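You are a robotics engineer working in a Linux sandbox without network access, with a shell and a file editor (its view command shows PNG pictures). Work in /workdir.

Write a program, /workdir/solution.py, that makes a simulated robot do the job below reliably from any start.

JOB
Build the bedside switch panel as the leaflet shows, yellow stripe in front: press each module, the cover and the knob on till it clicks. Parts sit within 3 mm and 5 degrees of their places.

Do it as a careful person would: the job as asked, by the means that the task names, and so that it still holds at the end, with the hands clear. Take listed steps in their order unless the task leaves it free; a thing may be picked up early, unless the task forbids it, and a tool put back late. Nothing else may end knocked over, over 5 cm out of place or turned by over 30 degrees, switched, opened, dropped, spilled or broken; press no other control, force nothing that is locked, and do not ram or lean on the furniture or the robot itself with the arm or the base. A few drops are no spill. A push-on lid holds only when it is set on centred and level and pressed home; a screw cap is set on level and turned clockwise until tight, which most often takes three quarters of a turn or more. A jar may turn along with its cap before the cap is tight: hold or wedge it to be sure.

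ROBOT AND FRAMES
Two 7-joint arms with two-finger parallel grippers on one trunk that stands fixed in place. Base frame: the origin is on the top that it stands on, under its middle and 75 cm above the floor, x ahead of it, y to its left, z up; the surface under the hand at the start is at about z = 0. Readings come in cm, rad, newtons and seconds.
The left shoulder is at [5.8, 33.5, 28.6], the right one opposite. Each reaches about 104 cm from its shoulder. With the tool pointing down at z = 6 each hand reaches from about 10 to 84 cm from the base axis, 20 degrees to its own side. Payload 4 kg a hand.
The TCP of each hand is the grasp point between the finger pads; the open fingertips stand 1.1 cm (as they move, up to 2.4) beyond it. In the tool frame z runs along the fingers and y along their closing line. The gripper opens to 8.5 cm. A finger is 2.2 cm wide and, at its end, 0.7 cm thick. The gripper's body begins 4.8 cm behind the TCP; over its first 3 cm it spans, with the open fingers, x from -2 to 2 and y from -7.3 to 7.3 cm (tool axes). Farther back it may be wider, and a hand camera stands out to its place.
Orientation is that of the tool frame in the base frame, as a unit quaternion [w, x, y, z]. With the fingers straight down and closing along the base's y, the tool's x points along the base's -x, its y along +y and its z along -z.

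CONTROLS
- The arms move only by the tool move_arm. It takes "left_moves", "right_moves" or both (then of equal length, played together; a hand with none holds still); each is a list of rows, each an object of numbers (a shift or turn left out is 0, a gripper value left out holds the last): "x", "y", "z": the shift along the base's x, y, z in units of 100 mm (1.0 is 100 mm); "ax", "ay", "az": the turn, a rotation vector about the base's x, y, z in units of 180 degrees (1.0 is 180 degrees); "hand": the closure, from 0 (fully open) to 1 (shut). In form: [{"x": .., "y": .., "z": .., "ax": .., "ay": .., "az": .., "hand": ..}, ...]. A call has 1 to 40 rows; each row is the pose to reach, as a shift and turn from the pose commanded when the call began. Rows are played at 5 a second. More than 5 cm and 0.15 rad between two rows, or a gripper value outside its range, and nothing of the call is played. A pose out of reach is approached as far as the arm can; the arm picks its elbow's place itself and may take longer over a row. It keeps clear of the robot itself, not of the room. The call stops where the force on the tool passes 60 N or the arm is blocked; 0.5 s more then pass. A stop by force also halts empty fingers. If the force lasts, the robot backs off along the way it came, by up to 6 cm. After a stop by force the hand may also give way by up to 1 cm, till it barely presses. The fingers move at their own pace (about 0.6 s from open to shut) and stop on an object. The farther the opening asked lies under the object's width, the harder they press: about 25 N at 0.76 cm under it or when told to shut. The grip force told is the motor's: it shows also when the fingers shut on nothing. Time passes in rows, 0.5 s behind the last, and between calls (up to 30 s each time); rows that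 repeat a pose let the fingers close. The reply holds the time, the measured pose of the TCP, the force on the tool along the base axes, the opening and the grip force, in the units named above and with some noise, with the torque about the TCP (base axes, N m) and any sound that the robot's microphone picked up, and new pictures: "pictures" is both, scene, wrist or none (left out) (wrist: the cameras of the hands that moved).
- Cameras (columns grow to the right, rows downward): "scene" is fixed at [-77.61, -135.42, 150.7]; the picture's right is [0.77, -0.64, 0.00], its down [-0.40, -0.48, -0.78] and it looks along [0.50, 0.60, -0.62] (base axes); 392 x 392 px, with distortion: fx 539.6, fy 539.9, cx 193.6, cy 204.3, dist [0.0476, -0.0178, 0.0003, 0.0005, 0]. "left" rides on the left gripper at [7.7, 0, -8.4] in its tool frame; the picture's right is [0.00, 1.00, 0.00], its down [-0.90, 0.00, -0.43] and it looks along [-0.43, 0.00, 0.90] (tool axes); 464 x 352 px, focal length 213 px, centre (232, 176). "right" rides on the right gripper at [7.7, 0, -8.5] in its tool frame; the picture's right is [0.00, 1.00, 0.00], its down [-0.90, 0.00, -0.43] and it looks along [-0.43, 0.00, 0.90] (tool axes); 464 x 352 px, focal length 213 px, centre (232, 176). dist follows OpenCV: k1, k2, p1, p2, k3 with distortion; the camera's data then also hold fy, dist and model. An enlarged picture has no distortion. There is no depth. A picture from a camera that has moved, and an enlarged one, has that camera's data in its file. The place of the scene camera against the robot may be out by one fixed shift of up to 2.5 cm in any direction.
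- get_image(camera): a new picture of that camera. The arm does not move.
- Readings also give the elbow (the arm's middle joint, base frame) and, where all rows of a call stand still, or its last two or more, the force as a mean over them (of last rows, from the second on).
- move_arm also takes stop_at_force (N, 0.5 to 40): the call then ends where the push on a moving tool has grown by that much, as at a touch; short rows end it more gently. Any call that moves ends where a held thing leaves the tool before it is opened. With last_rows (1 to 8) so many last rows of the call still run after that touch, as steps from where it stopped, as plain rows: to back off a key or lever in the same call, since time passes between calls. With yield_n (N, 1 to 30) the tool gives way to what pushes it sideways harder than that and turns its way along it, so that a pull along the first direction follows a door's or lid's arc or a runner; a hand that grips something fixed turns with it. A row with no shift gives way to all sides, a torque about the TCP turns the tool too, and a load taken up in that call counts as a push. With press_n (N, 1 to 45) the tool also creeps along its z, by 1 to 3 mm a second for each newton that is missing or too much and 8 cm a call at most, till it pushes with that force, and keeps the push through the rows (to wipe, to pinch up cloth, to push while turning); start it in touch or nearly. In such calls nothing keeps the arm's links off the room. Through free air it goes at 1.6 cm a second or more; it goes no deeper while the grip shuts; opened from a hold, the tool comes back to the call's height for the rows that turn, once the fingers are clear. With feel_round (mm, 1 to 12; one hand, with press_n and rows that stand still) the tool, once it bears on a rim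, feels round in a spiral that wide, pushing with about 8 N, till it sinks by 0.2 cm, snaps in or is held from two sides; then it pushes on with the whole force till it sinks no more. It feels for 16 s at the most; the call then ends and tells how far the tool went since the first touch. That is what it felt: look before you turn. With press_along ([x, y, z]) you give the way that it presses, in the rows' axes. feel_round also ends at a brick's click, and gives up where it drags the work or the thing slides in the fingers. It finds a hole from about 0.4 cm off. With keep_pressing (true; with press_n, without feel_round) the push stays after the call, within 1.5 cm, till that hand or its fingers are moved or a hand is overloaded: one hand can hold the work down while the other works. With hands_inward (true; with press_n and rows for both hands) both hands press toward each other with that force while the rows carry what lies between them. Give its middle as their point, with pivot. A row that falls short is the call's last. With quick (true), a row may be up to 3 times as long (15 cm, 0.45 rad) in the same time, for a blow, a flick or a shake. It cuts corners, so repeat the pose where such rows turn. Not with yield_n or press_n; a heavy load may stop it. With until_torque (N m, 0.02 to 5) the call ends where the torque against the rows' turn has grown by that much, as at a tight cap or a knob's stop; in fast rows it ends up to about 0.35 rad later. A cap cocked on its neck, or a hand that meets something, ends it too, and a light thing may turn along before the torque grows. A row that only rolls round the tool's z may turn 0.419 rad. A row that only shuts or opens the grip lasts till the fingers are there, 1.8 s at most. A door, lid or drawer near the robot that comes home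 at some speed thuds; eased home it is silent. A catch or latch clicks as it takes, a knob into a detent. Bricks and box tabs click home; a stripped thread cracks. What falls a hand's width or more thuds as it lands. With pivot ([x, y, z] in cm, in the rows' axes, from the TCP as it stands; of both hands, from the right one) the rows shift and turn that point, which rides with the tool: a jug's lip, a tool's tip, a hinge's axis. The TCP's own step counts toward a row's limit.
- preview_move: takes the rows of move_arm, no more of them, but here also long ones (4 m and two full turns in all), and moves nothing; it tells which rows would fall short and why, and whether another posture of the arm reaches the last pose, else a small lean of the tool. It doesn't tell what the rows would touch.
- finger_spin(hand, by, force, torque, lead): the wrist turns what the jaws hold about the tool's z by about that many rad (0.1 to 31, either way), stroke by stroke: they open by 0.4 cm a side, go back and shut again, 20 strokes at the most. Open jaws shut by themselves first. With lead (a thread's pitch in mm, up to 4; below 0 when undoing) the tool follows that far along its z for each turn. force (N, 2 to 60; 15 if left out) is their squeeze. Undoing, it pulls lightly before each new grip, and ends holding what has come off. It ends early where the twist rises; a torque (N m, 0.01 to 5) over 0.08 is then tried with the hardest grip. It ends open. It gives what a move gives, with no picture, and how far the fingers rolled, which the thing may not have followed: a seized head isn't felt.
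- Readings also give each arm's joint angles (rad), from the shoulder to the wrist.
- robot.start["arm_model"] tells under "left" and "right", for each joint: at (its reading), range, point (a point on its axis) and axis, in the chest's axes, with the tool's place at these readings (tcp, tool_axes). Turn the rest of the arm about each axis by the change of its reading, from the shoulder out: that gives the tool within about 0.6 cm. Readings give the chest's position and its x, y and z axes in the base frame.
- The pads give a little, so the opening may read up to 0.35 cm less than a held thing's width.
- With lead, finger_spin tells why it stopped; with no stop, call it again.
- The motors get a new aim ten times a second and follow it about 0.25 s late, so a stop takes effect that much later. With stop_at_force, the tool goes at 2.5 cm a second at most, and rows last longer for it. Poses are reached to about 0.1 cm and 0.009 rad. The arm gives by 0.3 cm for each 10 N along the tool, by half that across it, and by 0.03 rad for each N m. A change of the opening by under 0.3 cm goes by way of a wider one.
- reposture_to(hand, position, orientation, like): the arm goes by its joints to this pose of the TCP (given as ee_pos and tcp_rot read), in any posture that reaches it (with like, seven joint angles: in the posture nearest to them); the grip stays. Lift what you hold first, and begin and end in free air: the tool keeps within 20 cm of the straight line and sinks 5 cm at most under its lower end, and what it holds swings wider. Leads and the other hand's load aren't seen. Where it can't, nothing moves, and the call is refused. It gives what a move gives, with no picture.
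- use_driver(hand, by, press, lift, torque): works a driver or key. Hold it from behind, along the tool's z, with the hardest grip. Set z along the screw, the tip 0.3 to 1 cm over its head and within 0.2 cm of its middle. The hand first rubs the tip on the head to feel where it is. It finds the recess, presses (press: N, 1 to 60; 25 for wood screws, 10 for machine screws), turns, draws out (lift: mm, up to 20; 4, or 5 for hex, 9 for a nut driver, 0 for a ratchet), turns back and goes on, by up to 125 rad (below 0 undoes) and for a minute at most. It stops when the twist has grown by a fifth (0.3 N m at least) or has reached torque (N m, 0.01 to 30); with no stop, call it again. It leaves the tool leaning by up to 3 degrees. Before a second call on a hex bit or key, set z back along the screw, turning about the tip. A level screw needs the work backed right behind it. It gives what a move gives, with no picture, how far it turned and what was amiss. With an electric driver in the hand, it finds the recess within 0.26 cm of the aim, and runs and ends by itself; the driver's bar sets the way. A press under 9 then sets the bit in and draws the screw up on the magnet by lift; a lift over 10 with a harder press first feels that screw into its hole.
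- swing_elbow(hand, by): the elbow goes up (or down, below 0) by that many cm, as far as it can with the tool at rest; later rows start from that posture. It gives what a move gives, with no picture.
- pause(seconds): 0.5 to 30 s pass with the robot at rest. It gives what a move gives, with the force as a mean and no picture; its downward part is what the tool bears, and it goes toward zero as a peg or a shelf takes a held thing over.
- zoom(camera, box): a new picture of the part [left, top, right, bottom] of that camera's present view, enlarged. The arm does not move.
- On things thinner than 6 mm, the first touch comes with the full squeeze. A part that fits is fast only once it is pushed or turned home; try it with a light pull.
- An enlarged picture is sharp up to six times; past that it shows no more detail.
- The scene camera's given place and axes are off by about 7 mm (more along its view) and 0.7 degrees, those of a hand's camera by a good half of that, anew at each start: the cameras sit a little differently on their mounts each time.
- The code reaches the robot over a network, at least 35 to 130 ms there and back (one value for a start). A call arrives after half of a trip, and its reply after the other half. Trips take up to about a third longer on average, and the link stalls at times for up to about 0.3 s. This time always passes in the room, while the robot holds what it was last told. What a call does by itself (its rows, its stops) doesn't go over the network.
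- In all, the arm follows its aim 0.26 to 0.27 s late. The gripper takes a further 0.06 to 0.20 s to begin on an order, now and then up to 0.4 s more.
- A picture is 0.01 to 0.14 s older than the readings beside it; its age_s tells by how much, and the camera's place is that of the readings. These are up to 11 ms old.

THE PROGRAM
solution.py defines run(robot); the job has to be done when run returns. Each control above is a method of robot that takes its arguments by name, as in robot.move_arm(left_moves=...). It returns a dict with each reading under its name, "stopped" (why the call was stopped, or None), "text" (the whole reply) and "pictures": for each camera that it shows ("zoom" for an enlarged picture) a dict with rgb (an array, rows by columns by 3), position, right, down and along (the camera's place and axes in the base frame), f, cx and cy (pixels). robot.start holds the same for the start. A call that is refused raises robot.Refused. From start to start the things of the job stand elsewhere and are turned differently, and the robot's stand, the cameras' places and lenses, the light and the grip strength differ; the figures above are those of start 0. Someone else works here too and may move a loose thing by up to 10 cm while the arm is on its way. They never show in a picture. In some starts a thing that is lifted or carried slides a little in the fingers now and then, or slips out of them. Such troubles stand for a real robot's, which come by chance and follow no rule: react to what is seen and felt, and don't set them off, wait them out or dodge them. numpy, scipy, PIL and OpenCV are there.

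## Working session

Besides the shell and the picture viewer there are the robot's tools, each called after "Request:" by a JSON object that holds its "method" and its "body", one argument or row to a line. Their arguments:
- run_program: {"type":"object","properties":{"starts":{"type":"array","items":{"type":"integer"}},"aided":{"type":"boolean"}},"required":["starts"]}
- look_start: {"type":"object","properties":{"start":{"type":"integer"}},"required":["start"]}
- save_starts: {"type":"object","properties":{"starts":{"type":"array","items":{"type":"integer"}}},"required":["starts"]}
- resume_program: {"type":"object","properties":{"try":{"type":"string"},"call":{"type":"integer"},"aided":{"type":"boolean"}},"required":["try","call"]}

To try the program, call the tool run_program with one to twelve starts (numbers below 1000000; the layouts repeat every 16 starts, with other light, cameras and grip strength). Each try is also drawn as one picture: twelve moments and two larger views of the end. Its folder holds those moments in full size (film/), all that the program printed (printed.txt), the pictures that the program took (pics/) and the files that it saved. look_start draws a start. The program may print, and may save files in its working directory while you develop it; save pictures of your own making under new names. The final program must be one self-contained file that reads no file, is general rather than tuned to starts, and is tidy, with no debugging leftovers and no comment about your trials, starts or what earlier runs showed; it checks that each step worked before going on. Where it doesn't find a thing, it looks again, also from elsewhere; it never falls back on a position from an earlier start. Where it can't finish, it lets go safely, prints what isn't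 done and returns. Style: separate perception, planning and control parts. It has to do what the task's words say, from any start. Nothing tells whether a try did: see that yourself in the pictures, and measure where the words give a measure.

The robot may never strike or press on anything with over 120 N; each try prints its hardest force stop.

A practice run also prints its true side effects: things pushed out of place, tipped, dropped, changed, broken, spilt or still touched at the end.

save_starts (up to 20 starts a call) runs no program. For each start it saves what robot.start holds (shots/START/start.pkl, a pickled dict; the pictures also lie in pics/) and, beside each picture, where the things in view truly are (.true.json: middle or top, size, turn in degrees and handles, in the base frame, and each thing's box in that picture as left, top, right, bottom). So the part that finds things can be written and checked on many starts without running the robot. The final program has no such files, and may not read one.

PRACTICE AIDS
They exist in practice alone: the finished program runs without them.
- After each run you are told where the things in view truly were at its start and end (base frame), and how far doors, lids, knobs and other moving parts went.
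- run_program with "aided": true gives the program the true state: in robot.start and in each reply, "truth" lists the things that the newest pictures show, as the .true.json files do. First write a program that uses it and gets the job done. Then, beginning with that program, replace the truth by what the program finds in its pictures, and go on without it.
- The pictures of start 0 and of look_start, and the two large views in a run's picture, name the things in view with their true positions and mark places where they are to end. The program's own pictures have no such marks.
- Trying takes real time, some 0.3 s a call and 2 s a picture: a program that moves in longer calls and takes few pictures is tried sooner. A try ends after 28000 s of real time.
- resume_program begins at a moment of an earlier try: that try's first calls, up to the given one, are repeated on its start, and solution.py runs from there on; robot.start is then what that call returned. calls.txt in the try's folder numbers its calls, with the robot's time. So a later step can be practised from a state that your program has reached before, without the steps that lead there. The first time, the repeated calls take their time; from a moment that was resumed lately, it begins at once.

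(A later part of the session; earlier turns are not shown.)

```bash
cd /workdir; cat src/40_planning.py src/50_control.py
```

```text
# ======================================================================================
# Planning
# ======================================================================================

SIDES = ("left", "right")
# The robot's middle: a foot, and a pole that leans backward.
MAST = [box((2.0, 0, 5.0), (6.0, 4.0, 6.0), 2.6)] + [box((1.2 - 0.225 * z, 0, z), (2.3, 0, 10), 3.0) for z in range(15, 60, 10)]
# How far the hand may stand out over the work area's border, by height: the things round
# the work area are not measured, and the tall ones stand further back than the low ones.
OVERHANG = ((0, 9.5, 10.5, 21, 22, 28, 29), (2.5, 2.5, 5, 5, 13, 13, 22))
HOVER = 6.3                 # the height from which a hand or its load clears all parts
EASY, FAIR, IMPOSSIBLE = 8.0, 12.0, 20.0    # costs
STEADY, STEEPEST = 25.0, 62.0   # how far (degrees) the hand may lean to set a part in, and at all
BACK_OFF = shift(z=-7.0)     # from a grasp to where the hand takes a last look


class Arm:
    """One arm's kinematics, with the elbow held at its highest."""

    def __init__(self, start, side):
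        model = start["arm_model"][side]
        joints = np.array(model["point"] + [model["tcp"]]) + start["chest position"]
        self.side, self.sign = side, 1 if side == "left" else -1
        self.shoulder = np.r_[joints[0, :2], joints[1, 2]]
        self.upper, self.fore, self.hand = (norm(joints[k + 2] - joints[k]) for k in (1, 3, 5))
        self.limits = np.array(model["range"])[:, 1]
        self.failures = []      # poses of the tool at which something went wrong

    def posture(self, tool):
        """Swing, lift, bend and the wrist's sway, nod and roll (rad) for a pose of the tool."""
        wrist = apply(tool, -self.hand * Z) - self.shoulder
        swing, span = math.atan2(wrist[1], wrist[0]), norm(wrist)
        bend = math.acos(np.clip((span ** 2 - self.upper ** 2 - self.fore ** 2) / (2 * self.upper * self.fore), -1, 1))
        lift = math.acos(wrist[2] / span) - math.atan2(self.fore * math.sin(bend), self.upper + self.fore * math.cos(bend))
        W = (turn(Z, math.degrees(swing)) @ turn(Y, math.degrees(lift + bend)))[:3, :3].T @ tool[:3, :3] * (-1, -1, 1)
        return np.array([swing, lift, bend, math.atan2(W[1, 2], W[0, 2]), math.acos(np.clip(W[2, 2], -1, 1)),
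                         math.atan2(W[2, 1], -W[2, 0])])

    def joints(self, tool):
        return np.insert(self.posture(tool) * (-self.sign, 1, 1, self.sign, 1, self.sign), 2, 0.0)

    def elbow(self, tool):
        swing, lift = self.posture(tool)[:2]
        return self.shoulder + self.upper * Rotation.from_euler("ZY", (swing, lift)).apply(Z)

    def strain(self, tool, with_roll=True):
        """Zero where all joints are well inside their ranges; one where a joint is at its margin or the wrist may flip."""
        swing, _, bend, sway, nod, roll = self.posture(tool)
        room = [(self.limits[3] - bend - 0.035) / 0.08, (bend - 0.5) / 0.3, (2.0 - abs(swing)) / 0.3,
                (self.limits[5] - nod - 0.1) / 0.2, (nod - 0.35) / 0.15, (2.0 - abs(sway)) / 0.3]
        if with_roll:
            room.append((self.limits[6] - abs(roll) - 0.2) / 0.3)
        return max(0.0, 1 - min(room))

    def sweep(self, A, B, winding, curved):
        """Poses from A to B that keep the wrist, whose sway and roll now add up to winding, off its end stops."""
        a, b = self.posture(A), self.posture(B)
        a[5] += 2 * math.pi * round((self.sign * winding - a[3] - a[5]) / (2 * math.pi))
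        ends = [complex(*(T[:2, 3] - self.shoulder[:2])) for T in (A, B)]

        def at(s):
            swing, lift, bend, sway, nod, spin = a + s * (b - a)
            axes = (Rotation.from_euler("ZY", (swing, lift + bend))
                    * Rotation.from_euler("ZYZ", (sway, nod, spin + math.pi))).as_matrix()
            position = A[:3, 3] + s * (B[:3, 3] - A[:3, 3])
            if curved:
                spot = ends[0] * (ends[1] / ends[0]) ** s
                position[:2] = self.shoulder[:2] + (spot.real, spot.imag)
            return pose(position, axes)

        rough = [at(s) for s in np.linspace(0, 1, 9)]
        count = math.ceil(8 * max(max(distance(*pair) / 3.5, angle(*pair) / 7.0, 0.1) for pair in zip(rough, rough[1:])))
        return [at(s) for s in np.arange(1, count + 1) / count]

    def parking(self):
        return pose(self.shoulder * (1, 1, 0) + (35, self.sign * 7, 44)) @ turn(Z, 180) @ DOWN


class Room:
    """What an arm must keep clear of: the robot, the table, the things and the work area's border."""

    def __init__(self, arm, other, border, things):
        self.arm, self.border, self.things = arm, border, things
        columns = [box(shoulder * (1, 1, 0.5), (0, 0, shoulder[2]), 6.3) for shoulder in (arm.shoulder, other.shoulder)]
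        upper_arm = [box(point, (0, 0, 10), 6.7) for point in np.linspace(other.shoulder, other.elbow(other.parking()), 4)]
        self.robot = np.array(columns + MAST + upper_arm + [box(other.parking()[:3, 3] + 20 * Z, (0, 0, 28), 9.0)])
        self.bounds = [(thing.corners.min(0) - 1, thing.corners.max(0) + 1) for thing in things]

    def clearance(self, tool, balls):
        """The least distance of the balls from the table and the things, as far as it is under a centimetre."""
        centres, radii = apply(tool, balls[:, :3]), balls[:, 3]
        least = min(1.0, (centres[:, 2] - radii).min())
        for thing, (low, high) in zip(self.things, self.bounds):
            near = ((centres + radii[:, None] > low) & (centres - radii[:, None] < high)).all(1)
            if near.any():
                least = min(least, (thing.distance(centres[near]) - radii[near]).min())
        return least

    def crowding(self, tool, balls):
        """How far (cm) the balls reach into the margin round the robot, and out of the work area."""
        centres, radii = apply(tool, balls[:, :3]), balls[:, 3]
        inward = 1.0 - (box_distance(centres, self.robot) - radii).min()
        outward = (centres[:, :2] @ self.border[:, :2].T + self.border[:, 2]).max(1) + radii
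        return max(0.0, inward), max(0.0, (outward - np.interp(centres[:, 2] - radii, *OVERHANG)).max())

    def cost(self, tool, balls, wanted=None, with_roll=True):
        """Near zero for an easy pose with the wanted clearance; over IMPOSSIBLE for one that cannot be taken."""
        strain = self.arm.strain(tool, with_roll)
        inward, outward = self.crowding(tool, balls)
        cost = strain + 2 * inward + 2 * outward + (10 * max(0.0, wanted - self.clearance(tool, balls)) if wanted else 0.0)
        return cost + IMPOSSIBLE * ((strain > 1) + (inward > 1))

    def bad_luck(self, tool):
        """A cost for each time that the arm has failed at about this pose."""
        return 3.0 * sum(distance(tool, old) < 5 and angle(tool, old) < 20 for old in self.arm.failures)


def work_border(things):
    """The half planes (normal, offset) of the outline round the things and the robot's front."""
    points = np.vstack([thing.corners[:, :2] for thing in things])
    points = np.vstack([points, (0, points[:, 1].min()), (0, points[:, 1].max())])
    hull = cv2.convexHull(points.astype(np.float32))[:, 0].astype(float)
    sides = np.roll(hull, -1, 0) - hull
    normals = np.c_[sides[:, 1], -sides[:, 0]] / norm(sides, axis=1)[:, None]
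    return np.c_[normals, -(normals * hull).sum(1)]


def plan_route(room, start, winding, goal, balls):
    """Up, across and down from start to goal, no higher than it has to be; None if there is no way."""
    best, best_cost, best_worst = None, math.inf, math.inf
    lowest = [(apply(T, balls[:, :3])[:, 2] - balls[:, 3]).min() for T in (start, goal)]
    for height, curved in itertools.product((HOVER, 8, 11, 16, 22, 28, 36), (False, True)):
        A, B = (shift(z=max(0.0, height - low)) @ T for T, low in zip((start, goal), lowest))
        cost = 0.03 * height + 0.1 * curved
        if cost < best_cost:
            across = room.arm.sweep(A, B, winding, curved)
            costs = [room.cost(T, balls, 0.6, with_roll=False) for T in across]
            cost += max(costs) + np.mean(costs)
        if cost < best_cost:
            best, best_cost, best_worst = line(start, A) + [A] + across + [B] + line(B, goal), cost, max(costs)
    return best if best_worst < 0.8 * IMPOSSIBLE + room.cost(start, balls, 0.1) else None


def plan_view(room, point, height, headings):
    """A pose from which the camera looks down on the point past the fingers; the TCP is at that height if there is room."""
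    options = []
    for (rank, yaw), lean, higher in itertools.product(enumerate(headings), (0, 15, -15), (0, 7, 14)):
        z = min(height + higher, max(height, 29.0))
        tool = pose(np.r_[point[:2], z]) @ turn(Z, yaw) @ shift(6.0 - 0.2 * z) @ turn(Y, lean) @ DOWN
        cost = room.cost(tool, hand_balls(FULL_GAP), 1.0) + room.bad_luck(tool)
        options.append((cost + 0.15 * rank + abs(lean) / 15 + higher / 3, tool))
    return min(options, key=lambda option: option[0])


@dataclass(eq=False)
class Grasp:
    hold: np.ndarray        # the tool's pose in the part's axes
    width: float
    cost: float

    @property
    def opening(self):
        return min(FULL_GAP, self.width + 1.0)


@dataclass(eq=False)
class Transfer:
    """A plan to take a thing up and bring it to a goal."""
    cost: float
    side: str
    thing: Thing
    grasp: Grasp
    goal: Thing


@functools.cache
def grasps_of(kind):
    """The ways to grip a part on two opposite sides, from any side of the closing line; a deep grip is the firmest."""
    length, width, top = kind.size
    pieces = [(top - kind.thickness / 2, length, width, 0.0)]
    if kind.thickness < top:
        pieces.append((0.9, *(2 * kind.shape.solids[1, 3:5]), 2.0))
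    toward_camera = -1.5 if kind is COVER else 0.0      # brings the cover's end into the picture
    yaws = kind.twins if kind is KNOB else (0, 180) if kind is COVER else (0, 90, 180, 270)
    leans = [0, 180] + [side * degrees for degrees in (12, 22, 32, 45, 58, 75, 90, 105, 122, 135, 150) for side in (-1, 1)]
    grasps = []
    for (height, length, width, cost), yaw, lean in itertools.product(pieces, yaws, leans):
        across = kind is not KNOB and yaw % 180 != 0
        span = length if across else width
        # A narrow module is best held a little to its right, as the one on its left is in place by then.
        asides = (0.3, 0.0, -0.3) if length < FINGER_WIDTH and not across else (0.0,)
        for (rank, aside), beyond in itertools.product(enumerate(asides), (1.4, 0.85, 0.45, 0.2, -0.05)):
            hold = shift(aside, 0, height) @ turn(Z, yaw) @ shift(toward_camera) @ turn(Y, lean) @ DOWN
            hold = hold @ shift(z=beyond - fingertip(span))
            if not cost or box_distance(apply(hold, hand_balls(span + 0.2)[:, :3]), kind.shape.solids).min() > 0:
                grasps.append(Grasp(hold, span, cost + 1.5 * across + 0.5 * rank + 1.5 * (1.4 - beyond)))
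    return grasps


def load_balls(kind, hold):
    """A held part as balls in the tool's axes."""
    points = apply(inv(hold), np.vstack([kind.shape.corners, kind.shape.points[::6]]))
    return np.c_[points, np.zeros(len(points))]


def release_height(room, tool, grasp, play):
    """How far above that pose the fingers have to let go, so as to touch nothing; infinite if more than play."""
    balls = np.vstack([hand_balls(grasp.width), hand_balls(grasp.opening)])
    return next((z for z in np.arange(0, play + 0.01, 0.1) if room.clearance(shift(z=z) @ tool, balls) > 0.1), math.inf)


def visit_cost(room, tool, balls):
    """The cost of coming to a pose along the fingers and leaving it the same way."""
    poses = (tool, tool @ shift(z=-3.5), tool @ BACK_OFF)
    if any(room.clearance(T, balls) < 0.08 for T in poses):
        return IMPOSSIBLE
    return sum(0.75 * room.cost(T, balls) + room.bad_luck(T) for T in poses[::2])


def plan_transfer(rooms, thing, goals, limit, play=0.3, steepest=STEEPEST, usable=bool):
    """The cheapest way under the limit to bring a thing to within play above a usable goal; None if there is none."""
    best, grasps, ups = None, grasps_of(thing.kind), np.array([goal.pose[2, :3] for goal in [thing] + goals])
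    leans = np.degrees(np.arccos(np.clip(-np.array([grasp.hold[:3, 2] for grasp in grasps]) @ ups.T, -1, 1)))
    costs = (leans[:, :1] + leans[:, 1:]) / 28 + [[grasp.cost] for grasp in grasps]
    costs[(leans[:, :1] > STEEPEST) | (leans[:, 1:] > steepest)] = math.inf
    least = costs.min(1, initial=math.inf)
    for k, room in itertools.product(np.argsort(least), rooms):
        if least[k] >= limit:
            break
        grasp = grasps[k]
        tool, balls = thing.pose @ grasp.hold, hand_balls(grasp.opening)
        taking = visit_cost(room, tool, balls) + 8 * max(0.0, 0.35 - room.clearance(tool, balls))
        for goal, cost in zip(goals, costs[k] + taking + norm(room.arm.shoulder - thing.centre) / 100):
            cost += distance(goal.pose, thing.pose) / 60 + angle(goal.pose, thing.pose) / 120
            tool = goal.pose @ grasp.hold
            if cost < limit and cost + 1.5 * room.cost(tool @ BACK_OFF, balls) < limit:
                height = release_height(room, tool, grasp, play)
                cost += height + visit_cost(room, shift(z=min(height, play)) @ tool, balls)
                if cost < limit and usable(goal):
                    best, limit = Transfer(cost, room.arm.side, thing, grasp, goal), cost
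    return best


def plan_rests(room, kind, lie=np.eye(4)):
    """A part as it would lie, tilted by lie, on the roomiest places of each board."""
    radius, chosen = norm(kind.size[:2]) / 2, []
    boards = [thing for thing in room.things if thing.kind.name == "board"]
    for board in boards:
        xs, ys = (np.arange(3.0 - size / 2, size / 2 - 2.9, 1.0) for size in board.kind.size[:2])
        spots = apply(board.pose, list(itertools.product(xs, ys, (BOARD_TOP,))))
        space = np.min([thing.distance(spots + 2 * Z) for thing in room.things if thing not in boards], 0)
        merit = np.minimum(space, radius + 4) - 0.08 * abs(spots[:, 1]) - 0.08 * abs(spots[:, 0] - 26)
        limit = len(chosen) + 2
        for k in np.argsort(-merit):
            if len(chosen) < limit and space[k] > radius + 0.3 and all(norm(spots[k] - spot) > 5 for spot in chosen):
                chosen.append(spots[k])
    lie = pose(axes=lie[:3, :3]) @ shift(z=-kind.size[2] / 2)
    lie = shift(z=-apply(lie, kind.shape.corners)[:, 2].min()) @ lie
    return [Thing(kind, pose(spot) @ turn(Z, yaw) @ lie) for spot in chosen for yaw in range(0, 360, 45)]


def plan_handling(rooms, thing, step, frame):
    """The next transfer of a part: into its home if that is easy, else to a rest from which it gets there.

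    That rest is upright; or on a side, to be righted from there; or as it lies, but with more room round it.
    """
    homes = [Thing(step.kind, frame.pose @ step.home @ turn(Z, twin)) for twin in step.kind.twins]
    upright = plan_rests(rooms[0], thing.kind)
    as_it_lies = plan_rests(rooms[0], thing.kind, thing.pose) if tilt(thing.pose) > 20 else []
    sideways = [rest for axis in (X, Y) for degrees in (-85, 85) if tilt(thing.pose) > 110
                for rest in plan_rests(rooms[0], thing.kind, turn(axis, degrees))]

    @functools.cache
    def mounting(thing, limit=EASY):
        return plan_transfer(rooms, thing, homes, limit, step.entry - 0.7, STEADY)

    @functools.cache
    def righting(thing, limit=FAIR):
        return plan_transfer(rooms, thing, upright, limit, usable=mounting)

    @functools.cache
    def toppling(thing, limit=FAIR):
        plan = plan_transfer(rooms, thing, sideways, limit)
        return plan and (plan_transfer(rooms, thing, sideways, plan.cost + 2, usable=righting) or plan)

    def freeing(thing, limit):
        return plan_transfer(rooms, thing, as_it_lies, limit, usable=lambda rest: righting(rest) or toppling(rest))

    return (mounting(thing) or righting(thing, EASY) or mounting(thing, FAIR) or righting(thing)
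            or toppling(thing) or freeing(thing, FAIR) or mounting(thing, IMPOSSIBLE)
            or righting(thing, IMPOSSIBLE) or toppling(thing, IMPOSSIBLE) or freeing(thing, IMPOSSIBLE))


def plan_putting_back(room, origin, hold, opening):
    """The rest at which a held part is best left: where it came from, upright on a board, or else as it hangs."""
    def cost(rest):
        tool = shift(z=0.3) @ rest.pose @ hold
        return visit_cost(room, tool, hand_balls(opening)) + (180 - tilt(tool)) / 14 + 4 * (tilt(rest.pose) > 20)

    rests = plan_rests(room, origin.kind) + plan_rests(room, origin.kind, DOWN @ inv(hold))
    return min([origin] + rests, key=lambda rest: cost(rest) - 2 * (rest is origin))


def plan_turning_spot(room, frame):
    """The place nearest to the frame at which it can be turned all round, or else the roomiest."""
    spots = np.array(list(itertools.product(np.arange(19, 32, 0.5), np.arange(-25, 25, 0.5), (0.4,))))
    space = [box_distance(spots + 4 * Z, room.robot) + 1, 3.5 - (spots[:, :2] @ room.border[:, :2].T + room.border[:, 2]).max(1)]
    space += [thing.distance(spots) for thing in room.things]
    merit = np.minimum(np.min(space, 0), 15.0) - 0.03 * norm(spots - frame.pose[:3, 3], axis=1)
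    return spots[merit.argmax()] * (1, 1, 0)


def plan_frame_grasp(room, frame, spot):
    """The pinch on two ribs with which the frame goes to the spot and turns to the front: cost, hold, stations."""
    stations = [frame.pose, pose(spot, frame.pose[:3, :3]), pose(spot) @ turn(Z, FRONT)]
    holds = [shift(z=2.3) @ turn(Z, yaw) @ DOWN @ shift(z=-fingertip(RIB_SPAN)) for yaw in (90, 270)]
    options = [(sum(room.cost(T @ hold, hand_balls(RIB_SPAN + 1)) for T in stations)
                + 0.1 * abs(np.diff([room.arm.posture(T @ hold)[5] for T in stations])).sum(), hold, stations)
               for hold in holds]
    return min(options, key=lambda option: option[0])


def plan_press(room, step, frame, now):
    """A pose with the fingertips flat on the middle of a part at its home: cost, pose."""
    spot = frame.pose @ step.home @ shift(0.15, 0, step.kind.size[2])
    tools = [spot @ turn(Z, yaw) @ DOWN @ shift(z=-fingertip(step.gap))
             for yaw in range(0, 360, 180 if step.kind is COVER else 90)]
    return min(((room.cost(shift(z=1) @ tool, hand_balls(step.gap)) + room.bad_luck(shift(z=step.entry + 1) @ tool)
                 + angle(now, tool) / 400 + distance(now, tool) / 20, tool) for tool in tools), key=lambda option: option[0])


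# ======================================================================================
# Control
# ======================================================================================

class Hand:
    """Moves one arm and its fingers, keeps its readings and takes pictures with its camera."""

    def __init__(self, robot, side):
        self.robot, self.side = robot, side
        self.clicks = 0
        self.read(robot.start)
        self.lens = robot.start["pictures"][side]
        self.mount = inv(self.tool) @ camera_pose(self.lens)
        self.correction = np.eye(4)

    def read(self, reply):
        w, x, y, z = reply[f"{self.side}_tcp_rot"]
        self.tool = pose(reply[f"{self.side}_ee_pos"], Rotation.from_quat((x, y, z, w)).as_matrix())
        self.gap = reply[f"{self.side}_finger_gap"]
        self.force = np.array(reply[f"{self.side}_wrist_force"])
        self.joints = np.array(reply[f"{self.side}_joint angles"])
        self.elbow = np.array(reply[f"{self.side}_elbow"])
        self.clicks += any(sound in str(reply.get("heard")) for sound in ("snap", "click"))
        return not reply["stopped"]

    @property
    def winding(self):
        return self.joints[4] + self.joints[6]

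    def play(self, rows, **options):
        return self.read(self.robot.move_arm(**{f"{self.side}_moves": rows}, **options))

    def follow(self, path, gap=None, **options):
        """Goes through the poses and comes to rest; False if it was stopped or fell short."""
        origin, path = self.tool, path + path[-1:] * 2
        for first in range(0, len(path), 24):
            rows = []
            for T in path[first:first + 24]:
                motion = np.r_[(T[:3, 3] - origin[:3, 3]) / 10, rotation_between(origin, T) / math.pi]
                rows.append(dict(zip(("x", "y", "z", "ax", "ay", "az"), motion.tolist())))
                if gap is not None:
                    rows[-1]["hand"] = 1 - gap / FULL_GAP
            if not self.play(rows, **options):
                return False
            origin = T
        return distance(self.tool, origin) < 0.8 and angle(self.tool, origin) < 4

    def go(self, goal, step=3.0, **options):
        return self.follow(line(self.tool, goal, step), **options)

    def rise(self, by, step=1.5, **options):
        return self.go(shift(z=by) @ self.tool, step, **options)

    def settle(self, goal):
        """Goes to a near pose in free air and takes out what is left of the error."""
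        for _ in range(4):
            self.go(goal, 1.0)
            if norm((self.tool - goal)[:2, 3]) < 0.06 and angle(self.tool, goal) < 0.3:
                break

    def feel_in(self, force):
        """Presses down and feels round for the hole."""
        self.play([{}] * 3, press_n=force, press_along=[0, 0, -1], feel_round=3)

    def set_gap(self, gap):
        self.play([{"hand": 1 - gap / FULL_GAP}])

    def lift_elbow(self):
        self.read(self.robot.swing_elbow(hand=self.side, by=40))

    def take_posture(self, joints):
        """Brings the arm to about these joint angles with the tool where it is, if it can."""
        x, y, z, w = Rotation.from_matrix(self.tool[:3, :3]).as_quat().tolist()
        with contextlib.suppress(self.robot.Refused):
            self.read(self.robot.reposture_to(hand=self.side, position=self.tool[:3, 3].tolist(),
                                              orientation=[w, x, y, z], like=joints.tolist()))

    def look(self, points=None, margin=1.0):
        """A picture enlarged round the points, or the whole picture."""
        height, width = self.lens["rgb"].shape[:2]
        size, corner = np.array([width, height], float), np.zeros(2)
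        if points is not None:
            seen = apply(inv(self.tool @ self.mount @ self.correction), points)
            depth = np.maximum(seen[:, 2:], 3.0)
            pixels = np.clip((self.lens["cx"], self.lens["cy"]) + self.lens["f"] * seen[:, :2] / depth, 0, size)
            span = np.ptp(pixels, axis=0) + 2 * margin * self.lens["f"] / depth.mean()
            window = size * np.clip((span / size).max(), 1 / 6, 1)
            corner = np.clip((pixels.min(0) + pixels.max(0) - window) / 2, 0, size - window)
            size = window
        reply = self.robot.zoom(camera=self.side, box=np.r_[corner, corner + size].tolist())
        return View(reply["pictures"]["zoom"], self.tool, self.gap, self.correction)
```

```bash
cd /workdir; cat src/60_job.py
```

```text
# ======================================================================================
# The job
# ======================================================================================

VIEW_HEIGHT = 28.0
TILE = np.array([(-8.5, -11.5, 0), (8.5, 11.5, 0)])     # what one enlarged picture covers
PATIENCE = 14           # attempts at one step


class Setback(Exception):
    """Something went wrong; it can be tried again after a new look."""


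@dataclass(eq=False)
class Load:
    side: str
    origin: Thing               # the part as it lay
    grasp: Grasp
    hold: np.ndarray            # the tool's pose in the part's axes, as last seen
    home: np.ndarray = None     # where it is to go, in the frame's axes
    attempts: int = 0           # how many more times it may be tried there

    @property
    def kind(self):
        return self.origin.kind


class Job:
    def __init__(self, robot):
        self.robot = robot
        self.hands = {side: Hand(robot, side) for side in SIDES}
        self.arms = {side: Arm(robot.start, side) for side in SIDES}
        self.border = np.array([(1.0, 0, -60), (0, 1.0, -60), (0, -1.0, -60)])
        self.frame, self.boards, self.loose, self.done = None, [], [], []
        self.refuted = []       # things that were not there on a closer look
        self.load = None
        self.lost_at = None     # near where the part in work was last known, if it is not known now

    @property
    def clicks(self):
        return sum(hand.clicks for hand in self.hands.values())

    # ---- moving about ----------------------------------------------------------------

    def room(self, side, *without):
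        things = self.boards + self.loose + ([self.frame] if self.frame else [])
        other = self.arms[SIDES[side == "left"]]
        return Room(self.arms[side], other, self.border, [thing for thing in things if thing not in without])

    def move(self, side, goal, gap=None):
        hand, arm = self.hands[side], self.arms[side]
        balls = hand_balls(max(hand.gap, gap or 0))
        if self.load and self.load.side == side:
            balls, gap = np.vstack([balls, load_balls(self.load.kind, self.load.hold)]), None
        path = plan_route(self.room(side), hand.tool, hand.winding, goal, balls)
        if not path and not self.load and min(distance(T, arm.parking()) for T in (hand.tool, goal)) > 2:
            self.park(side)
            path = plan_route(self.room(side), hand.tool, hand.winding, goal, balls)
        arrived = path and hand.follow(path, gap)
        self.check_load()
        self.mind_posture(side)
        if not arrived:
            arm.failures.append(goal)
            raise Setback(f"the {side} arm was stopped on its way" if path else f"the {side} arm has no clear way")

    def mind_posture(self, side):
        """Keeps the arm in the posture that the plans count on: the elbow high and the shoulder untwisted."""
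        hand, arm = self.hands[side], self.arms[side]
        astray = norm(hand.elbow - arm.elbow(hand.tool))
        if hand.tool[2, 3] > VIEW_HEIGHT - 1 and not self.load:
            if astray > 3 or abs(hand.joints[2]) > 1.0:
                hand.take_posture(arm.joints(hand.tool))
        elif astray > 12:
            hand.lift_elbow()

    def park(self, side):
        if distance(self.hands[side].tool, self.arms[side].parking()) > 2:
            self.move(side, self.arms[side].parking(), FULL_GAP)

    def travel(self, side, goal, gap=None):
        self.park(SIDES[side == "left"])
        self.move(side, goal, gap)

    def check_load(self):
        if self.load and self.hands[self.load.side].gap < self.load.grasp.width - 0.6:
            load, self.load = self.load, None
            self.lost_at = (self.lost_at + 2 * self.hands[load.side].tool[:3, 3]) / 3
            raise Setback(f"the {load.kind.name} slipped out of the fingers")

    def persist(self, action, *arguments, attempts=PATIENCE):
        """Repeats an action until it ends without a setback; False if it never does."""
        for _ in range(attempts):
            try:
                action(*arguments)
                return True
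            except (Setback, self.robot.Refused) as setback:
                print(f"Setback: {setback}.")
                for hand in self.hands.values():
                    if hand.tool[2, 3] < 7.5 and not self.load:
                        hand.go(hand.tool @ BACK_OFF, 1.5)
        return False

    # ---- looking ---------------------------------------------------------------------

    def look_down(self, point, height=VIEW_HEIGHT, headings=(180, 135, 225, 90, 270), sides=SIDES):
        """Brings the camera of the handier arm over the point and gives that hand."""
        options = {side: plan_view(self.room(side), point, height, headings) for side in sides}
        side = min(options, key=lambda side: options[side][0] + norm(self.hands[side].tool[:2, 3] - point[:2]) / 20)
        self.travel(side, options[side][1], FULL_GAP)
        return self.hands[side]

    def survey(self):
        """Finds the boards, the frame and the parts, and takes the cameras' mounting errors out."""
        for hand in self.hands.values():
            if hand.tool[2, 3] < 33:
                hand.rise(34 - hand.tool[2, 3], 3.0)
        for side in SIDES:
            self.park(side)
        views, frames = [], []
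        for x, y in ((26, -12), (26, 12), (18, 0), (33, 0), (22, -25), (22, 25)):
            views.append(self.look_down(np.array([x, y]), 31.0, sides=[SIDES[y < 0]]).look())
            frames = clearest(frames + find_upright(views[-1], FRAME))
            if frames and len(views) > 1:
                break
        else:
            raise Setback("the frame is not in sight")
        self.boards, self.frame = find_boards(views), frames[0]
        self.border = work_border(self.boards + [self.frame])
        for side in SIDES:
            self.calibrate(side)
        for board in sorted(self.boards, key=lambda board: board.centre[1]):
            self.scan(board.centre)

    def calibrate(self, side):
        views = [self.look_down(self.frame.centre, height, (yaw, yaw + 25, yaw - 25), [side]).look(self.frame.corners)
                 for yaw, height in ((180, VIEW_HEIGHT), (90, 13.0), (180, 13.0), (270, 13.0))]
        correction, T = calibrate(views, self.frame.pose)
        if min(likeness([view], FRAME.shape, T) for view in views) < SURE:
            raise Setback("the frame did not stay where it was")
        self.hands[side].correction, self.frame.pose = correction, T

    def renew_frame(self, views, others=(), least=SURE):
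        frame = track_frame(views, self.frame, others)
        if frame.score < least:
            self.frame.score = 0.0
            raise Setback("the frame is no longer where it was")
        self.frame = frame

    def find_frame(self):
        """Looks for the frame from above its last place, and then from round about."""
        for offset in ((0, 0), (4, 12), (4, -12), (-6, 0), (10, 0)):
            spot = np.clip(self.frame.centre[:2] + offset, (16, -30), (34, 30))
            frame = track_frame([self.look_down(spot).look()], self.frame)
            if frame.score > LIKELY:
                self.frame = frame
                self.border = work_border(self.boards + [frame])
                return
        raise Setback("the frame is not in sight")

    def credit(self, thing):
        """How clearly a thing was seen, less what a closer look has refuted in that place."""
        return thing.score - 0.1 * sum(old.kind is thing.kind and norm(old.centre - thing.centre) < 1.5 for old in self.refuted)

    def in_stock(self, kind):
        """The loose parts of a kind that were seen most clearly, no more than are still needed."""
        things = sorted((thing for thing in self.loose if thing.kind is kind), key=self.credit, reverse=True)
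        return things[:sum(step.kind is kind for step in LEAFLET[len(self.done):])]

    def look_at_tile(self, point, offset=0):
        """A picture of what lies round a point, from above it or from that offset; wider when the cover is in turn."""
        margin = 8.0 if LEAFLET[len(self.done)].kind is COVER else 1.5
        return self.look_down(point + offset).look(np.r_[point[:2], 3.0] + TILE, margin)

    def scan(self, point):
        """Renews what is known of the upright loose parts round a point."""
        view = self.look_at_tile(point)
        kinds = dict.fromkeys(step.kind for step in LEAFLET[len(self.done):])
        seen = [thing for kind in kinds for thing in find_upright(view, kind, self.boards, [self.frame])
                if self.credit(thing) > SURE and not thing.overlaps(self.frame) and (kind is COVER or view.shows(thing))]
        unseen = [thing for thing in self.loose if not view.shows(thing)]
        self.loose = clearest(seen + unseen)
        return view

    def inspect(self, thing):
        """A part that was not well made out, as it is seen from close by and from three sides; None if it is not there."""
        kind, known = thing.kind, self.loose + [self.frame]
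        views = [self.look_down(thing.centre + offset, 12 + kind.size[0] / 2).look(thing.corners, 1.5)
                 for offset in ((6, 0, 0), (0, 9, 0), (0, -9, 0))]
        found = measure_fallen(views, kind, thing.pose, known, self.boards)
        if all(seen.score < 0.85 for seen in found):
            found += find_fallen(views, kind, known, self.boards)
        return next((seen for seen in clearest(found) if seen.score > CLEAR), None)

    def search(self, kind):
        """Looks for a part: upright near where it was last known, then in any way it may lie, there and everywhere."""
        needed = sum(step.kind is kind for step in LEAFLET[len(self.done):])
        boards = [board.centre for board in self.boards]
        places = [np.array([x, y, 0.0]) for x in (18, 31) for y in range(-45, 46, 15)]
        if self.lost_at is not None:
            boards, places = (sorted(points, key=lambda point: norm(point - self.lost_at)) for points in (boards, places))
            boards, places = [self.lost_at] + boards[:1], [self.lost_at] + places
        for place in boards:
            self.scan(place)
            if len(self.in_stock(kind)) == needed:
                return
        for place in places:
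            views = [self.scan(place)]
            if len(self.in_stock(kind)) == needed:
                return
            views += [self.look_at_tile(place, offset) for offset in ((5, 11, 0), (5, -11, 0))]
            for thing in find_fallen(views, kind, self.loose + [self.frame], self.boards)[:2]:
                seen = self.credit(thing) > LIKELY and self.inspect(thing)
                if seen:
                    self.loose.append(seen)
                    self.border = work_border(self.boards + [self.frame, seen])
                    return
                self.refuted.append(thing)
        if not self.in_stock(kind):
            raise Setback(f"the {kind.name} is nowhere to be seen")

    def remeasure(self, hand, thing, leeway):
        """Renews from close by the pose of the part that is to be gripped; it must be within leeway of the old one."""
        view, shape, others = hand.look(thing.corners), thing.kind.shape, self.loose + [self.frame]
        slack = ANY_WAY if 2 < tilt(thing.pose) < 178 else ANY_HEIGHT
        for alike in look_alikes(thing.kind):
            poses = [fit([view], shape, thing.pose @ alike, slack, reach, others) for reach in (0.6, 0.3)]
            seen = clearest([Thing(thing.kind, T, likeness([view], shape, T, others)) for T in poses])[0]
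            if seen.score > SURE:
                break
        else:
            self.refuted.append(thing)
            raise Setback(f"the {thing.kind.name} is no longer where it was")
        if abs(seen.corners - thing.corners).max() > leeway:
            self.loose, self.lost_at = self.loose + [seen], None
            raise Setback(f"the {thing.kind.name} lies otherwise than it was thought to")
        thing.pose = seen.pose

    def look_at_place(self, step):
        """The part of a step if it stands in its place, at home or higher, seen from two sides."""
        place = Thing(step.kind, self.frame.pose @ step.home)
        views = []
        for headings in ((90, 115, 135), (270, 245, 225)):
            hand = self.look_down(place.centre, 15.0, headings)
            views += [hand.look(), hand.look(place.corners, 2.0)]
        self.renew_frame(views, [place], LIKELY)
        seen = measure_placed(views, step, self.frame)
        return seen if seen.score > SURE and right_colour(views, step.kind, seen.pose, [self.frame]) else None

    def at_home(self, step, thing):
        homes = [self.frame.pose @ step.home @ turn(Z, twin) for twin in step.kind.twins]
        return thing is not None and any(distance(thing.pose, home) < 0.4 and angle(thing.pose, home) < 5 for home in homes)

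    # ---- the frame -------------------------------------------------------------------

    def face_frame(self):
        """Turns the frame's stripe to the robot, and draws the frame out to where the hands can work on it."""
        if self.frame.score < LIKELY:
            self.find_frame()
        if abs(wrap(heading(self.frame.pose) - FRONT)) < 8 and self.frame.pose[0, 3] > 18:
            return
        spot = plan_turning_spot(self.room("left", self.frame), self.frame)
        options = {side: plan_frame_grasp(self.room(side, self.frame), self.frame, spot) for side in SIDES}
        side = min(options, key=lambda side: options[side][0])
        hand, (_, hold, (start, *stations)) = self.hands[side], options[side]

        def look():
            self.renew_frame([hand.look()])
            if distance(self.frame.pose, start) > 1.0:
                raise Setback("the frame has moved")

        self.travel(side, start @ hold @ BACK_OFF, RIB_SPAN + 1.1)
        look()
        hand.go(shift(z=2) @ self.frame.pose @ hold)
        if not hand.go(self.frame.pose @ hold, 0.3, stop_at_force=6):
            raise Setback("the fingers met something at the frame")
        look()
        hand.set_gap(0)
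        if abs(hand.gap - RIB_SPAN) < 0.4:
            over, turned = (shift(z=1.0) @ T @ hold for T in stations)
            (hand.rise(1.0, 0.3) and hand.go(over, 1.0) and hand.follow(self.arms[side].sweep(over, turned, hand.winding, False))
             and hand.rise(-1.0, 0.3))
            held = hand.tool @ inv(hold)
            self.frame.pose = shift(*held[:2, 3]) @ turn(Z, heading(held))
        hand.set_gap(RIB_SPAN + 1.1)
        hand.rise(8)
        self.renew_frame([hand.look()])
        if abs(wrap(heading(self.frame.pose) - FRONT)) > 8 or self.frame.pose[0, 3] < 18:
            raise Setback("the frame did not come along")

    # ---- taking a part up and putting it down ----------------------------------------

    def next_transfer(self, step):
        """The cheapest plan for a part of the step's kind; one that lies on the frame comes first."""
        things = self.in_stock(step.kind)
        plans = [plan_handling([self.room(side, thing) for side in SIDES], thing, step, self.frame)
                 for thing in [thing for thing in things if thing.overlaps(self.frame)] or things]
        return min(filter(None, plans), key=lambda plan: plan.cost + 5 * (not plan.goal.overlaps(self.frame)), default=None)

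    def fetch(self, step):
        """Takes up a part of the step's kind so that it can be set in; one that lies badly is set upright first."""
        for _ in range(6):
            if not self.in_stock(step.kind) or self.lost_at is not None:
                self.search(step.kind)
            plan = self.next_transfer(step)
            if not plan:
                things = self.in_stock(step.kind)
                self.refuted += things
                self.loose = [thing for thing in self.loose if thing not in things]
                self.lost_at = things[0].centre
                break
            self.pick(plan.side, plan.thing, plan.grasp)
            if plan.goal.overlaps(self.frame):
                self.load.home, self.load.attempts = inv(self.frame.pose) @ plan.goal.pose, 3
                return
            self.set_down(plan.goal.pose)
        raise Setback(f"no way was found to grip the {step.kind.name}")

    def pick(self, side, thing, grasp):
        hand = self.hands[side]
        self.travel(side, thing.pose @ grasp.hold @ BACK_OFF, grasp.opening)
        self.loose.remove(thing)
        self.lost_at = thing.centre
        self.remeasure(hand, thing, 1.0)
        hand.go(thing.pose @ grasp.hold @ shift(z=-2.5))
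        if not hand.go(thing.pose @ grasp.hold, 0.3, stop_at_force=5):
            self.arms[side].failures.append(hand.tool)
            raise Setback(f"the fingers met something at the {thing.kind.name}")
        self.remeasure(hand, thing, 0.45)
        hand.set_gap(0)
        if abs(hand.gap - grasp.width) > 0.4:
            hand.set_gap(grasp.opening)
            self.arms[side].failures.append(hand.tool)
            raise Setback(f"the {thing.kind.name} was not gripped")
        self.load = Load(side, thing, grasp, grasp.hold)

    def look_at_load(self, target):
        """Renews how the part sits in the fingers, if it is seen; gives it and the views, which also show the target."""
        hand, kind = self.hands[self.load.side], self.load.kind
        held = Thing(kind, hand.tool @ inv(self.load.hold))
        views = [hand.look(), hand.look(np.vstack([held.corners, Thing(kind, target).corners]))]
        held = measure_held(views, held)
        if held.score > LIKELY:
            self.load.hold = inv(held.pose) @ hand.tool
        return held, views

    def let_go(self):
        load, self.load = self.load, None
        hand = self.hands[load.side]
        self.lost_at = Thing(load.kind, hand.tool @ inv(load.hold)).centre
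        hand.set_gap(load.grasp.opening)
        hand.go(hand.tool @ BACK_OFF, 1.5)

    def set_down(self, rest, check=True):
        hand, tool = self.hands[self.load.side], rest @ self.load.hold
        self.travel(self.load.side, shift(z=3.0) @ tool)
        self.look_at_load(rest)
        if check and angle(rest @ self.load.hold, tool) > 18:
            raise Setback(f"the {self.load.kind.name} has turned in the fingers")
        hand.go(shift(z=2.0) @ tool, 1.0)
        hand.go(shift(z=-1.0) @ tool, 0.15, stop_at_force=3)
        self.let_go()

    def put_back(self):
        load = self.load
        self.set_down(plan_putting_back(self.room(load.side), load.origin, load.hold, load.grasp.opening).pose, check=False)

    # ---- one step of the leaflet -----------------------------------------------------

    def align(self, step):
        """Brings the held part over its home; gives the tool's pose with the part at home."""
        load, up = self.load, shift(z=HOVER - step.home[2, 3])
        hand = self.hands[load.side]
        for _ in range(5):
            self.travel(load.side, up @ self.frame.pose @ load.home @ load.hold)
            held, views = self.look_at_load(self.frame.pose @ load.home)
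            if held.score < LIKELY:
                raise Setback(f"the {step.kind.name} is not seen in the fingers")
            self.renew_frame(views, [held])
            tool = self.frame.pose @ load.home @ load.hold
            if distance(up @ tool, hand.tool) < 0.5 and angle(tool, hand.tool) < 3:
                return tool
        raise Setback(f"the {step.kind.name} could not be lined up")

    def insert(self, step):
        """Sets the held part into its place, pushes it as far as the fingers can go and lets go."""
        self.load.attempts -= 1
        hand, tool, clicks = self.hands[self.load.side], self.align(step), self.clicks
        release = min(release_height(self.room(self.load.side), tool, self.load.grasp, step.entry), step.entry - 0.5)

        def stuck():
            self.check_load()
            return self.clicks == clicks and hand.tool[2, 3] - tool[2, 3] > step.entry - 0.4

        hand.settle(shift(z=step.entry + 0.4) @ tool)
        self.check_load()
        hand.go(shift(z=max(release, step.entry - 0.9)) @ tool, 0.12, stop_at_force=9)
        if stuck() and self.load.attempts < 2:
            hand.feel_in(10)
        if stuck():
            raise Setback(f"the {step.kind.name} does not go in")
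        if self.clicks == clicks:
            hand.rise(tool[2, 3] + (release or -0.6) - hand.tool[2, 3], 0.12, stop_at_force=17)
        self.let_go()
        return hand

    def press(self, step):
        """Presses the part on with the fingertips; tells whether its top was then felt at the height of its home."""
        options = {side: plan_press(self.room(side), step, self.frame, self.hands[side].tool) for side in SIDES}
        side = min(options, key=lambda side: options[side][0])
        hand, tool, clicks = self.hands[side], options[side][1], self.clicks
        self.travel(side, shift(z=step.entry + 1.0) @ tool, step.gap)
        for force in (24, 36):
            hand.go(shift(z=-1.2) @ tool, 0.2, stop_at_force=force)
            height = hand.tool[2, 3] - tool[2, 3]
            if self.clicks > clicks or height > 1.2:
                break
        hand.rise(5)
        return -0.3 < height < 0.4

    def mount(self, step, clicks):
        """Does what is left to do of a step; clicks is how many had been heard before it."""
        if self.load and (not self.load.attempts or self.frame.score < LIKELY):
            self.put_back()
        if self.frame.score < LIKELY:
            self.find_frame()
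        placed = None
        if not self.load and self.lost_at is not None and self.frame.distance([self.lost_at])[0] < 6:
            placed = self.look_at_place(step)
        if not placed:
            if not self.load:
                self.fetch(step)
            hand = self.insert(step)
            views = [hand.look(), hand.look(Thing(step.kind, self.frame.pose @ step.home).corners, 2.0)]
            placed = measure_placed(views, step, self.frame)
            self.renew_frame(views, [placed])
            placed = measure_placed(views, step, self.frame)
            if placed.score < SURE:
                raise Setback(f"the {step.kind.name} is not seen in its place")
        if self.clicks == clicks or not self.at_home(step, placed):
            felt_home = self.press(step)
            if self.clicks == clicks:
                seen = self.inspect(placed)
                if seen and not self.at_home(step, seen):
                    self.loose, self.lost_at = self.loose + [seen], None
                raise Setback(f"the {step.kind.name} has not clicked")
            if not (felt_home or self.at_home(step, self.look_at_place(step))):
                raise Setback(f"the {step.kind.name} is not at home")

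    def withdraw(self):
        """Puts down what is still held and takes both hands away."""
        if self.load and not self.persist(self.put_back, attempts=2) and self.load:
            self.hands[self.load.side].rise(-self.hands[self.load.side].tool[2, 3], 0.3, stop_at_force=3)
            self.let_go()
        for side in sorted(SIDES, key=lambda side: self.hands[side].tool[2, 3]):
            self.persist(self.park, side, attempts=3)

    def run(self):
        if self.persist(self.survey, attempts=4):
            if not self.persist(self.face_frame, attempts=6):
                print("Not done: turning the frame's stripe to the front.")
            for step in LEAFLET:
                self.lost_at = None
                if not self.persist(self.mount, step, self.clicks):
                    break
                self.done.append(step)
                self.frame.kind = panel(self.done)
        self.withdraw()
        left = [step.kind.name for step in LEAFLET[len(self.done):]]
        print(f"Not done: {', '.join(left)}." if left else "The panel is built.")


def run(robot):
    Job(robot).run()
```

```bash
cd /workdir/dev; cat ed.py offline.py t_plan.py t_fall.py t_cov.py tail_drop.py build.py sm.sh
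```

```text
def sub(f,a,b):
    s=open(f).read(); assert s.count(a)==1,(f,a,s.count(a)); open(f,'w').write(s.replace(a,b))
def between(f,a,b,new):
    s=open(f).read(); i=s.index(a); j=s.index(b,i+1) if b else len(s); open(f,'w').write(s[:i]+new+s[j:])
G,K,P,L,C,J=['/workdir/src/'+n for n in ('10_geometry.py','20_kit.py','30_perception.py','40_planning.py','50_control.py','60_job.py')]
from tools import *
import pickle, json, glob
class FakeRobot:
    Refused=KeyError
    def __init__(s,start): s.start=start
def board(c,size,yaw):
    shape=Shape(1); shape.solid((0,0,BOARD_TOP/2),(*size,BOARD_TOP))
    return Thing(Kind('board',shape,(*size,BOARD_TOP)),shift(c[0],c[1])@turn(Z,yaw))
def true_list(S):
    out={}
    for f in glob.glob(f'/workdir/shots/{S}/pics/*.true.json'):
        d=json.load(open(f)); d=d if isinstance(d,list) else d.get('things',d.get('truth'))
        for t in d: out[(t['name'],tuple(t.get('centre',t.get('top',()))))]=t
    return list(out.values())
def make_job(S):
    st=pickle.load(open(f'/workdir/shots/{S}/start.pkl','rb')); job=Job(FakeRobot(st))
    T=truth(true_list(S)); fr=[t for t in T if t.kind is FRAME][0]; loose=[t for t in T if t.kind is not FRAME]
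    cov=[t for t in loose if t.kind is COVER][0]; kn=[t for t in loose if t.kind is KNOB][0]
    if not any(t.kind is SOCKET for t in loose): loose.append(Thing(SOCKET,shift(0,10)@kn.pose))
    x0=17 if kn.pose[0,3]<20 else 22; ym=5*round((kn.pose[1,3]+32)/5)
    c=apply(cov.pose,(0,-4.5,0))
    job.boards=[board((x0+4.5,25.5+ym),(20.3,17.3),-90),board(c,(23.3,17.3),heading(cov.pose))]
    job.frame,job.loose=fr,loose; job.border=work_border(job.boards+[fr])
    if not(abs(wrap(heading(fr.pose)-FRONT))<8 and fr.pose[0,3]>18):
        fr.pose=pose(plan_turning_spot(job.room('left',fr),fr))@turn(Z,FRONT)
    for s in SIDES: job.hands[s].tool=job.arms[s].parking()
    return job
def desc(p):
    if not p: return "NONE"
    cost,side,thing,grasp,goal=p.cost,p.side,p.thing,p.grasp,p.goal and p.goal.pose
    if not side: return 'NONE'
    a,b=thing.pose@grasp.hold,goal@grasp.hold
    tip=apply(grasp.hold,(0,0,fingertip(grasp.width)))
    return f"c{cost:.1f} {side[0]} w{grasp.width:.1f} tip{tip[2]:.2f} lean {180-tilt(a):.0f}{'^' if a[2,0]>0.05 else 'v' if a[2,0]<-.05 else ''}/{180-tilt(b):.0f}{'^' if b[2,0]>0.05 else 'v' if b[2,0]<-.05 else ''}"
BYNAME={k.name:k for k in (FAN,LIGHT,PRIVACY,CHARGER,SOCKET,COVER,KNOB)}
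def restore(job,st):
    job.done=LEAFLET[:st['done']]
    job.boards=[board(T[:2,3],size[:2],heading(T)) for _,size,T,_ in st['boards']]
    job.loose=[Thing(BYNAME[n],T,s) for n,_,T,s in st['loose']]
    job.frame=Thing(panel(job.done),st['frame'][2],st['frame'][3]); job.border=st['border']; job.lost_at=st['lost_at']
    for s in SIDES: job.hands[s].correction=st['corr'][s]; job.hands[s].tool=st['tools'][s]
    return job
def job_at(run,n,log=None):
    log=log or show.load(run)
    f=glob.glob(f'/workdir/runs/{int(run.split(":")[0]):03d}_start'+run.split(':')[1]+'/states.pkl')
    if f: return restore(Job(FakeRobot(log[0][2])),[st for k,_,st in pickle.load(open(f[0],'rb')) if k<=n][-1])
    return restore(Job(FakeRobot(log[0][2])),pickle.load(open(f'/workdir/dev/states/{run}:{n}.pkl','rb')))
from offline import *
for S in map(int,sys.argv[1:]):
    job=make_job(S); out=[]; t=time.time()
    for step in LEAFLET:
        for k in range(4):
            p=job.next_transfer(step); final=p and p.goal.overlaps(job.frame); out.append(step.kind.name[:3]+('' if final else '>')+' '+desc(p))
            if not p: break
            job.loose.remove(p.thing); job.hands[p.side].tool=p.goal.pose@p.grasp.hold
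            if final: break
            job.loose.append(p.goal)
        job.done.append(step); job.frame.kind=panel(job.done)
    print(S,f'{time.time()-t:.0f}s',' | '.join(out).replace(' lean 0/0','').replace('tip','t'))
from offline import *
from scipy.spatial import ConvexHull
def lies(kind):
    c=kind.shape.corners; com=np.array([0,0,kind.size[2]*(.6 if kind.thickness<kind.size[2] else .5)]); H=ConvexHull(c); out=[]
    for eq,s in zip(H.equations,H.simplices):
        n=eq[:3]; p=com-(com@n+eq[3])*n; A=np.vstack([c[s].T,np.ones(3)]); w=np.linalg.lstsq(A,np.r_[p,1],rcond=None)[0]
        if w.min()>-1e-6 and not any(n@o>.99 for o in out): out.append(n)
    return [pose((0,0,0),Rotation.align_vectors([-Z],[n])[0].as_matrix()) for n in out]
def settle(job,kind,xy,lie,yaw):
    T=shift(*xy)@turn(Z,yaw)@lie@shift(z=-kind.size[2]/2); th=Thing(kind,T); T[2,3]-=th.corners[:,2].min()
    pts=np.vstack([kind.shape.corners,kind.shape.points,kind.shape.solids[:,:3]]); things=job.boards+job.loose+[job.frame]
    for z in (0,.8,3.5,4.6):
        U=shift(z=z+.001)@T; P=apply(U,pts)
        if min(o.distance(P).min() for o in things)>-.01 and all(Thing(kind,U).distance(apply(o.pose,o.kind.shape.points)).min()>0 for o in job.loose):
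            foot=P[P[:,2]<z+.05]
            if z==0 or np.mean([min(o.distance([p])[0] for o in job.boards+[job.frame])<.1 for p in foot])>(.9 if z<1 else .5): return Thing(kind,U)
            return None
def run_case(seed):
    rng=np.random.default_rng(seed); S=rng.integers(16); k=rng.integers(8); job=make_job(S)
    for step in LEAFLET[:k+1]:
        th=min([t for t in job.loose if t.kind is step.kind],key=lambda t:t.pose[1,3]); job.loose.remove(th)
    job.done=LEAFLET[:k]; job.frame.kind=panel(job.done); L=lies(step.kind)
    if step.kind is COVER: L=[np.eye(4)]
    else: L=[l for l in L if tilt(l)>5]
    new=None
    for _ in range(200):
        s=rng.random()**2; xy=(1-s)*th.pose[:2,3]+s*(job.frame.pose@step.home)[:2,3]+rng.normal(0,1.5,2)
        new=settle(job,step.kind,xy,L[rng.integers(len(L))],heading(th.pose)+rng.normal(0,10) if step.kind is COVER else rng.uniform(0,360))
        if new: break
    else: return
    job.loose.append(new); out=[f'{seed} L{S} {step.kind.name[:5]} {new.centre} tilt{tilt(new.pose):.0f} top->{math.degrees(math.atan2(new.pose[1,2],new.pose[0,2])):.0f}']; t=time.time(); final=False
    for n in range(6):
        p=job.next_transfer(step); final=p and p.goal.overlaps(job.frame); out.append(desc(p)+(f' ->{tilt(p.goal.pose):.0f} {p.goal.pose[:2,3].round()}' if p and not final else ''))
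        if not p: final=False; break
        job.loose.remove(p.thing)
        if final: break
        job.loose.append(p.goal)
    print('OK  ' if final else 'FAIL',' | '.join(out).replace(' lean 0/0','').replace('tip','t'),f'{time.time()-t:.0f}s',flush=True)
if __name__=='__main__':
    for seed in eval(sys.argv[1]): run_case(seed)
from offline import *
def D(L): return [(t.centre.round(1).tolist(),round(heading(t.pose)),round(tilt(t.pose)),round(float(t.score),2)) for t in L[:3] if t]
run='20:2013'; log=show.load(run); job=job_at(run,799,log); corr={s:job.hands[s].correction for s in SIDES}
zs=[n for n in range(800,850) if log[n][0]=='zoom']; print([(n,getview(log,n).tool[:2,3].round().tolist()) for n in zs[:14]])
T0=shift(19.8,-1.4,4.6)@turn(Z,-88)@turn(X,13)@shift(z=-.5)
for ns in (zs[2:5],zs[5:8],zs[8:11]):
    V=[getview(log,n,corr) for n in ns]; t=time.time()
    F=find_fallen(V,COVER,[job.frame],job.boards); print(ns,D(F),round(time.time()-t))
    for sg in (1,):
        T=fit(V,COVER.shape,T0,ANY_WAY,.3,[job.frame],T0@shift(z=.5))
        print('  true',D([Thing(COVER,T,likeness(V,COVER.shape,T,[job.frame]))]),job.frame.distance(apply(T,COVER.shape.points)).min(),right_colour(V,COVER,T,[job.frame]))
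# development only: opens the fingers for a moment while a part is carried to the frame
_BUDGET = {FAN: 1, LIGHT: 1, PRIVACY: 1, CHARGER: 1, SOCKET: 1, COVER: 1, KNOB: 2}
_rng = None
_move, _play = Job.move, Hand.play
def _drop_move(self, side, goal, gap=None):
    global _rng
    _rng = _rng or np.random.default_rng(int(1000 * abs(self.frame.pose[:2, 3]).sum()) if self.frame else None) if self.load else _rng
    hand = self.hands[side]
    if self.load and self.load.home is not None and self.load.attempts == 2 and distance(hand.tool, goal) > 8 and _BUDGET[self.load.kind]:
        _BUDGET[self.load.kind] -= 1
        hand.drop = (_rng.uniform(0.1, 1.0), self.load.kind.name)
    _move(self, side, goal, gap)
def _drop_play(self, rows, **options):
    if getattr(self, 'drop', None):
        (share, name), self.drop = self.drop, None
        k = min(int(share * (len(rows) - 2)), len(rows) - 3)
        rows = [dict(r, hand=1 - min(8.5, self.gap + 1.2) / 8.5) if k <= n < k + 2 else dict(r, hand=1.0) if n >= k + 2 else r for n, r in enumerate(rows)]
        self.robot.note('DROP', name, 'at', np.round(self.tool[:3, 3] + [10 * rows[k][a] for a in 'xyz'], 1).tolist())
        _play(self, rows, **options)
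        return _play(self, [{}] * 2)
    return _play(self, rows, **options)
Job.move, Hand.play = _drop_move, _drop_play
def _job_run(self):
    failed = []
    if self.persist(self.survey, attempts=4):
        self.persist(self.face_frame, attempts=6)
        for step in LEAFLET:
            self.lost_at = None
            if not self.persist(self.mount, step, self.clicks, attempts=9):
                failed.append(step.kind.name); self.robot.note('FAILED', step.kind.name)
                if self.load: self.persist(self.put_back, attempts=2)
                if self.load or len(failed) > 1: break
            self.done.append(step)
            self.frame.kind = panel(self.done)
    self.withdraw()
    _print('failed:', failed)
Job.run = _job_run
_print = print
def print(*a):
    if not str(a[0]).startswith('Setback'): _print(*a)
import glob, sys
src = ''.join(open(f).read() for f in sorted(glob.glob('/workdir/src/*.py')))
src = src.rstrip('\n') + '\n'
open('/workdir/dev/sol.py', 'w').write(src)
for tail in sys.argv[1:]:
    if tail != 'clean': src += '\n\n' + open(tail).read()
if len(sys.argv) > 1: open('/workdir/solution.py', 'w').write(src)
#!/bin/bash
# sm.sh RUN : one line per start
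for d in /workdir/runs/$(printf %03d $1)_start*; do
  echo "== ${d##*start}: snaps $(grep -c snap $d/notes.txt) reach $(grep -c REACH $d/notes.txt) thud $(grep -c thud $d/notes.txt) $(tail -1 $d/printed.txt) | $(grep SETBACK $d/notes.txt | sed 's/SETBACK the //' | tr '\n' ';' | cut -c1-400)"
done
```

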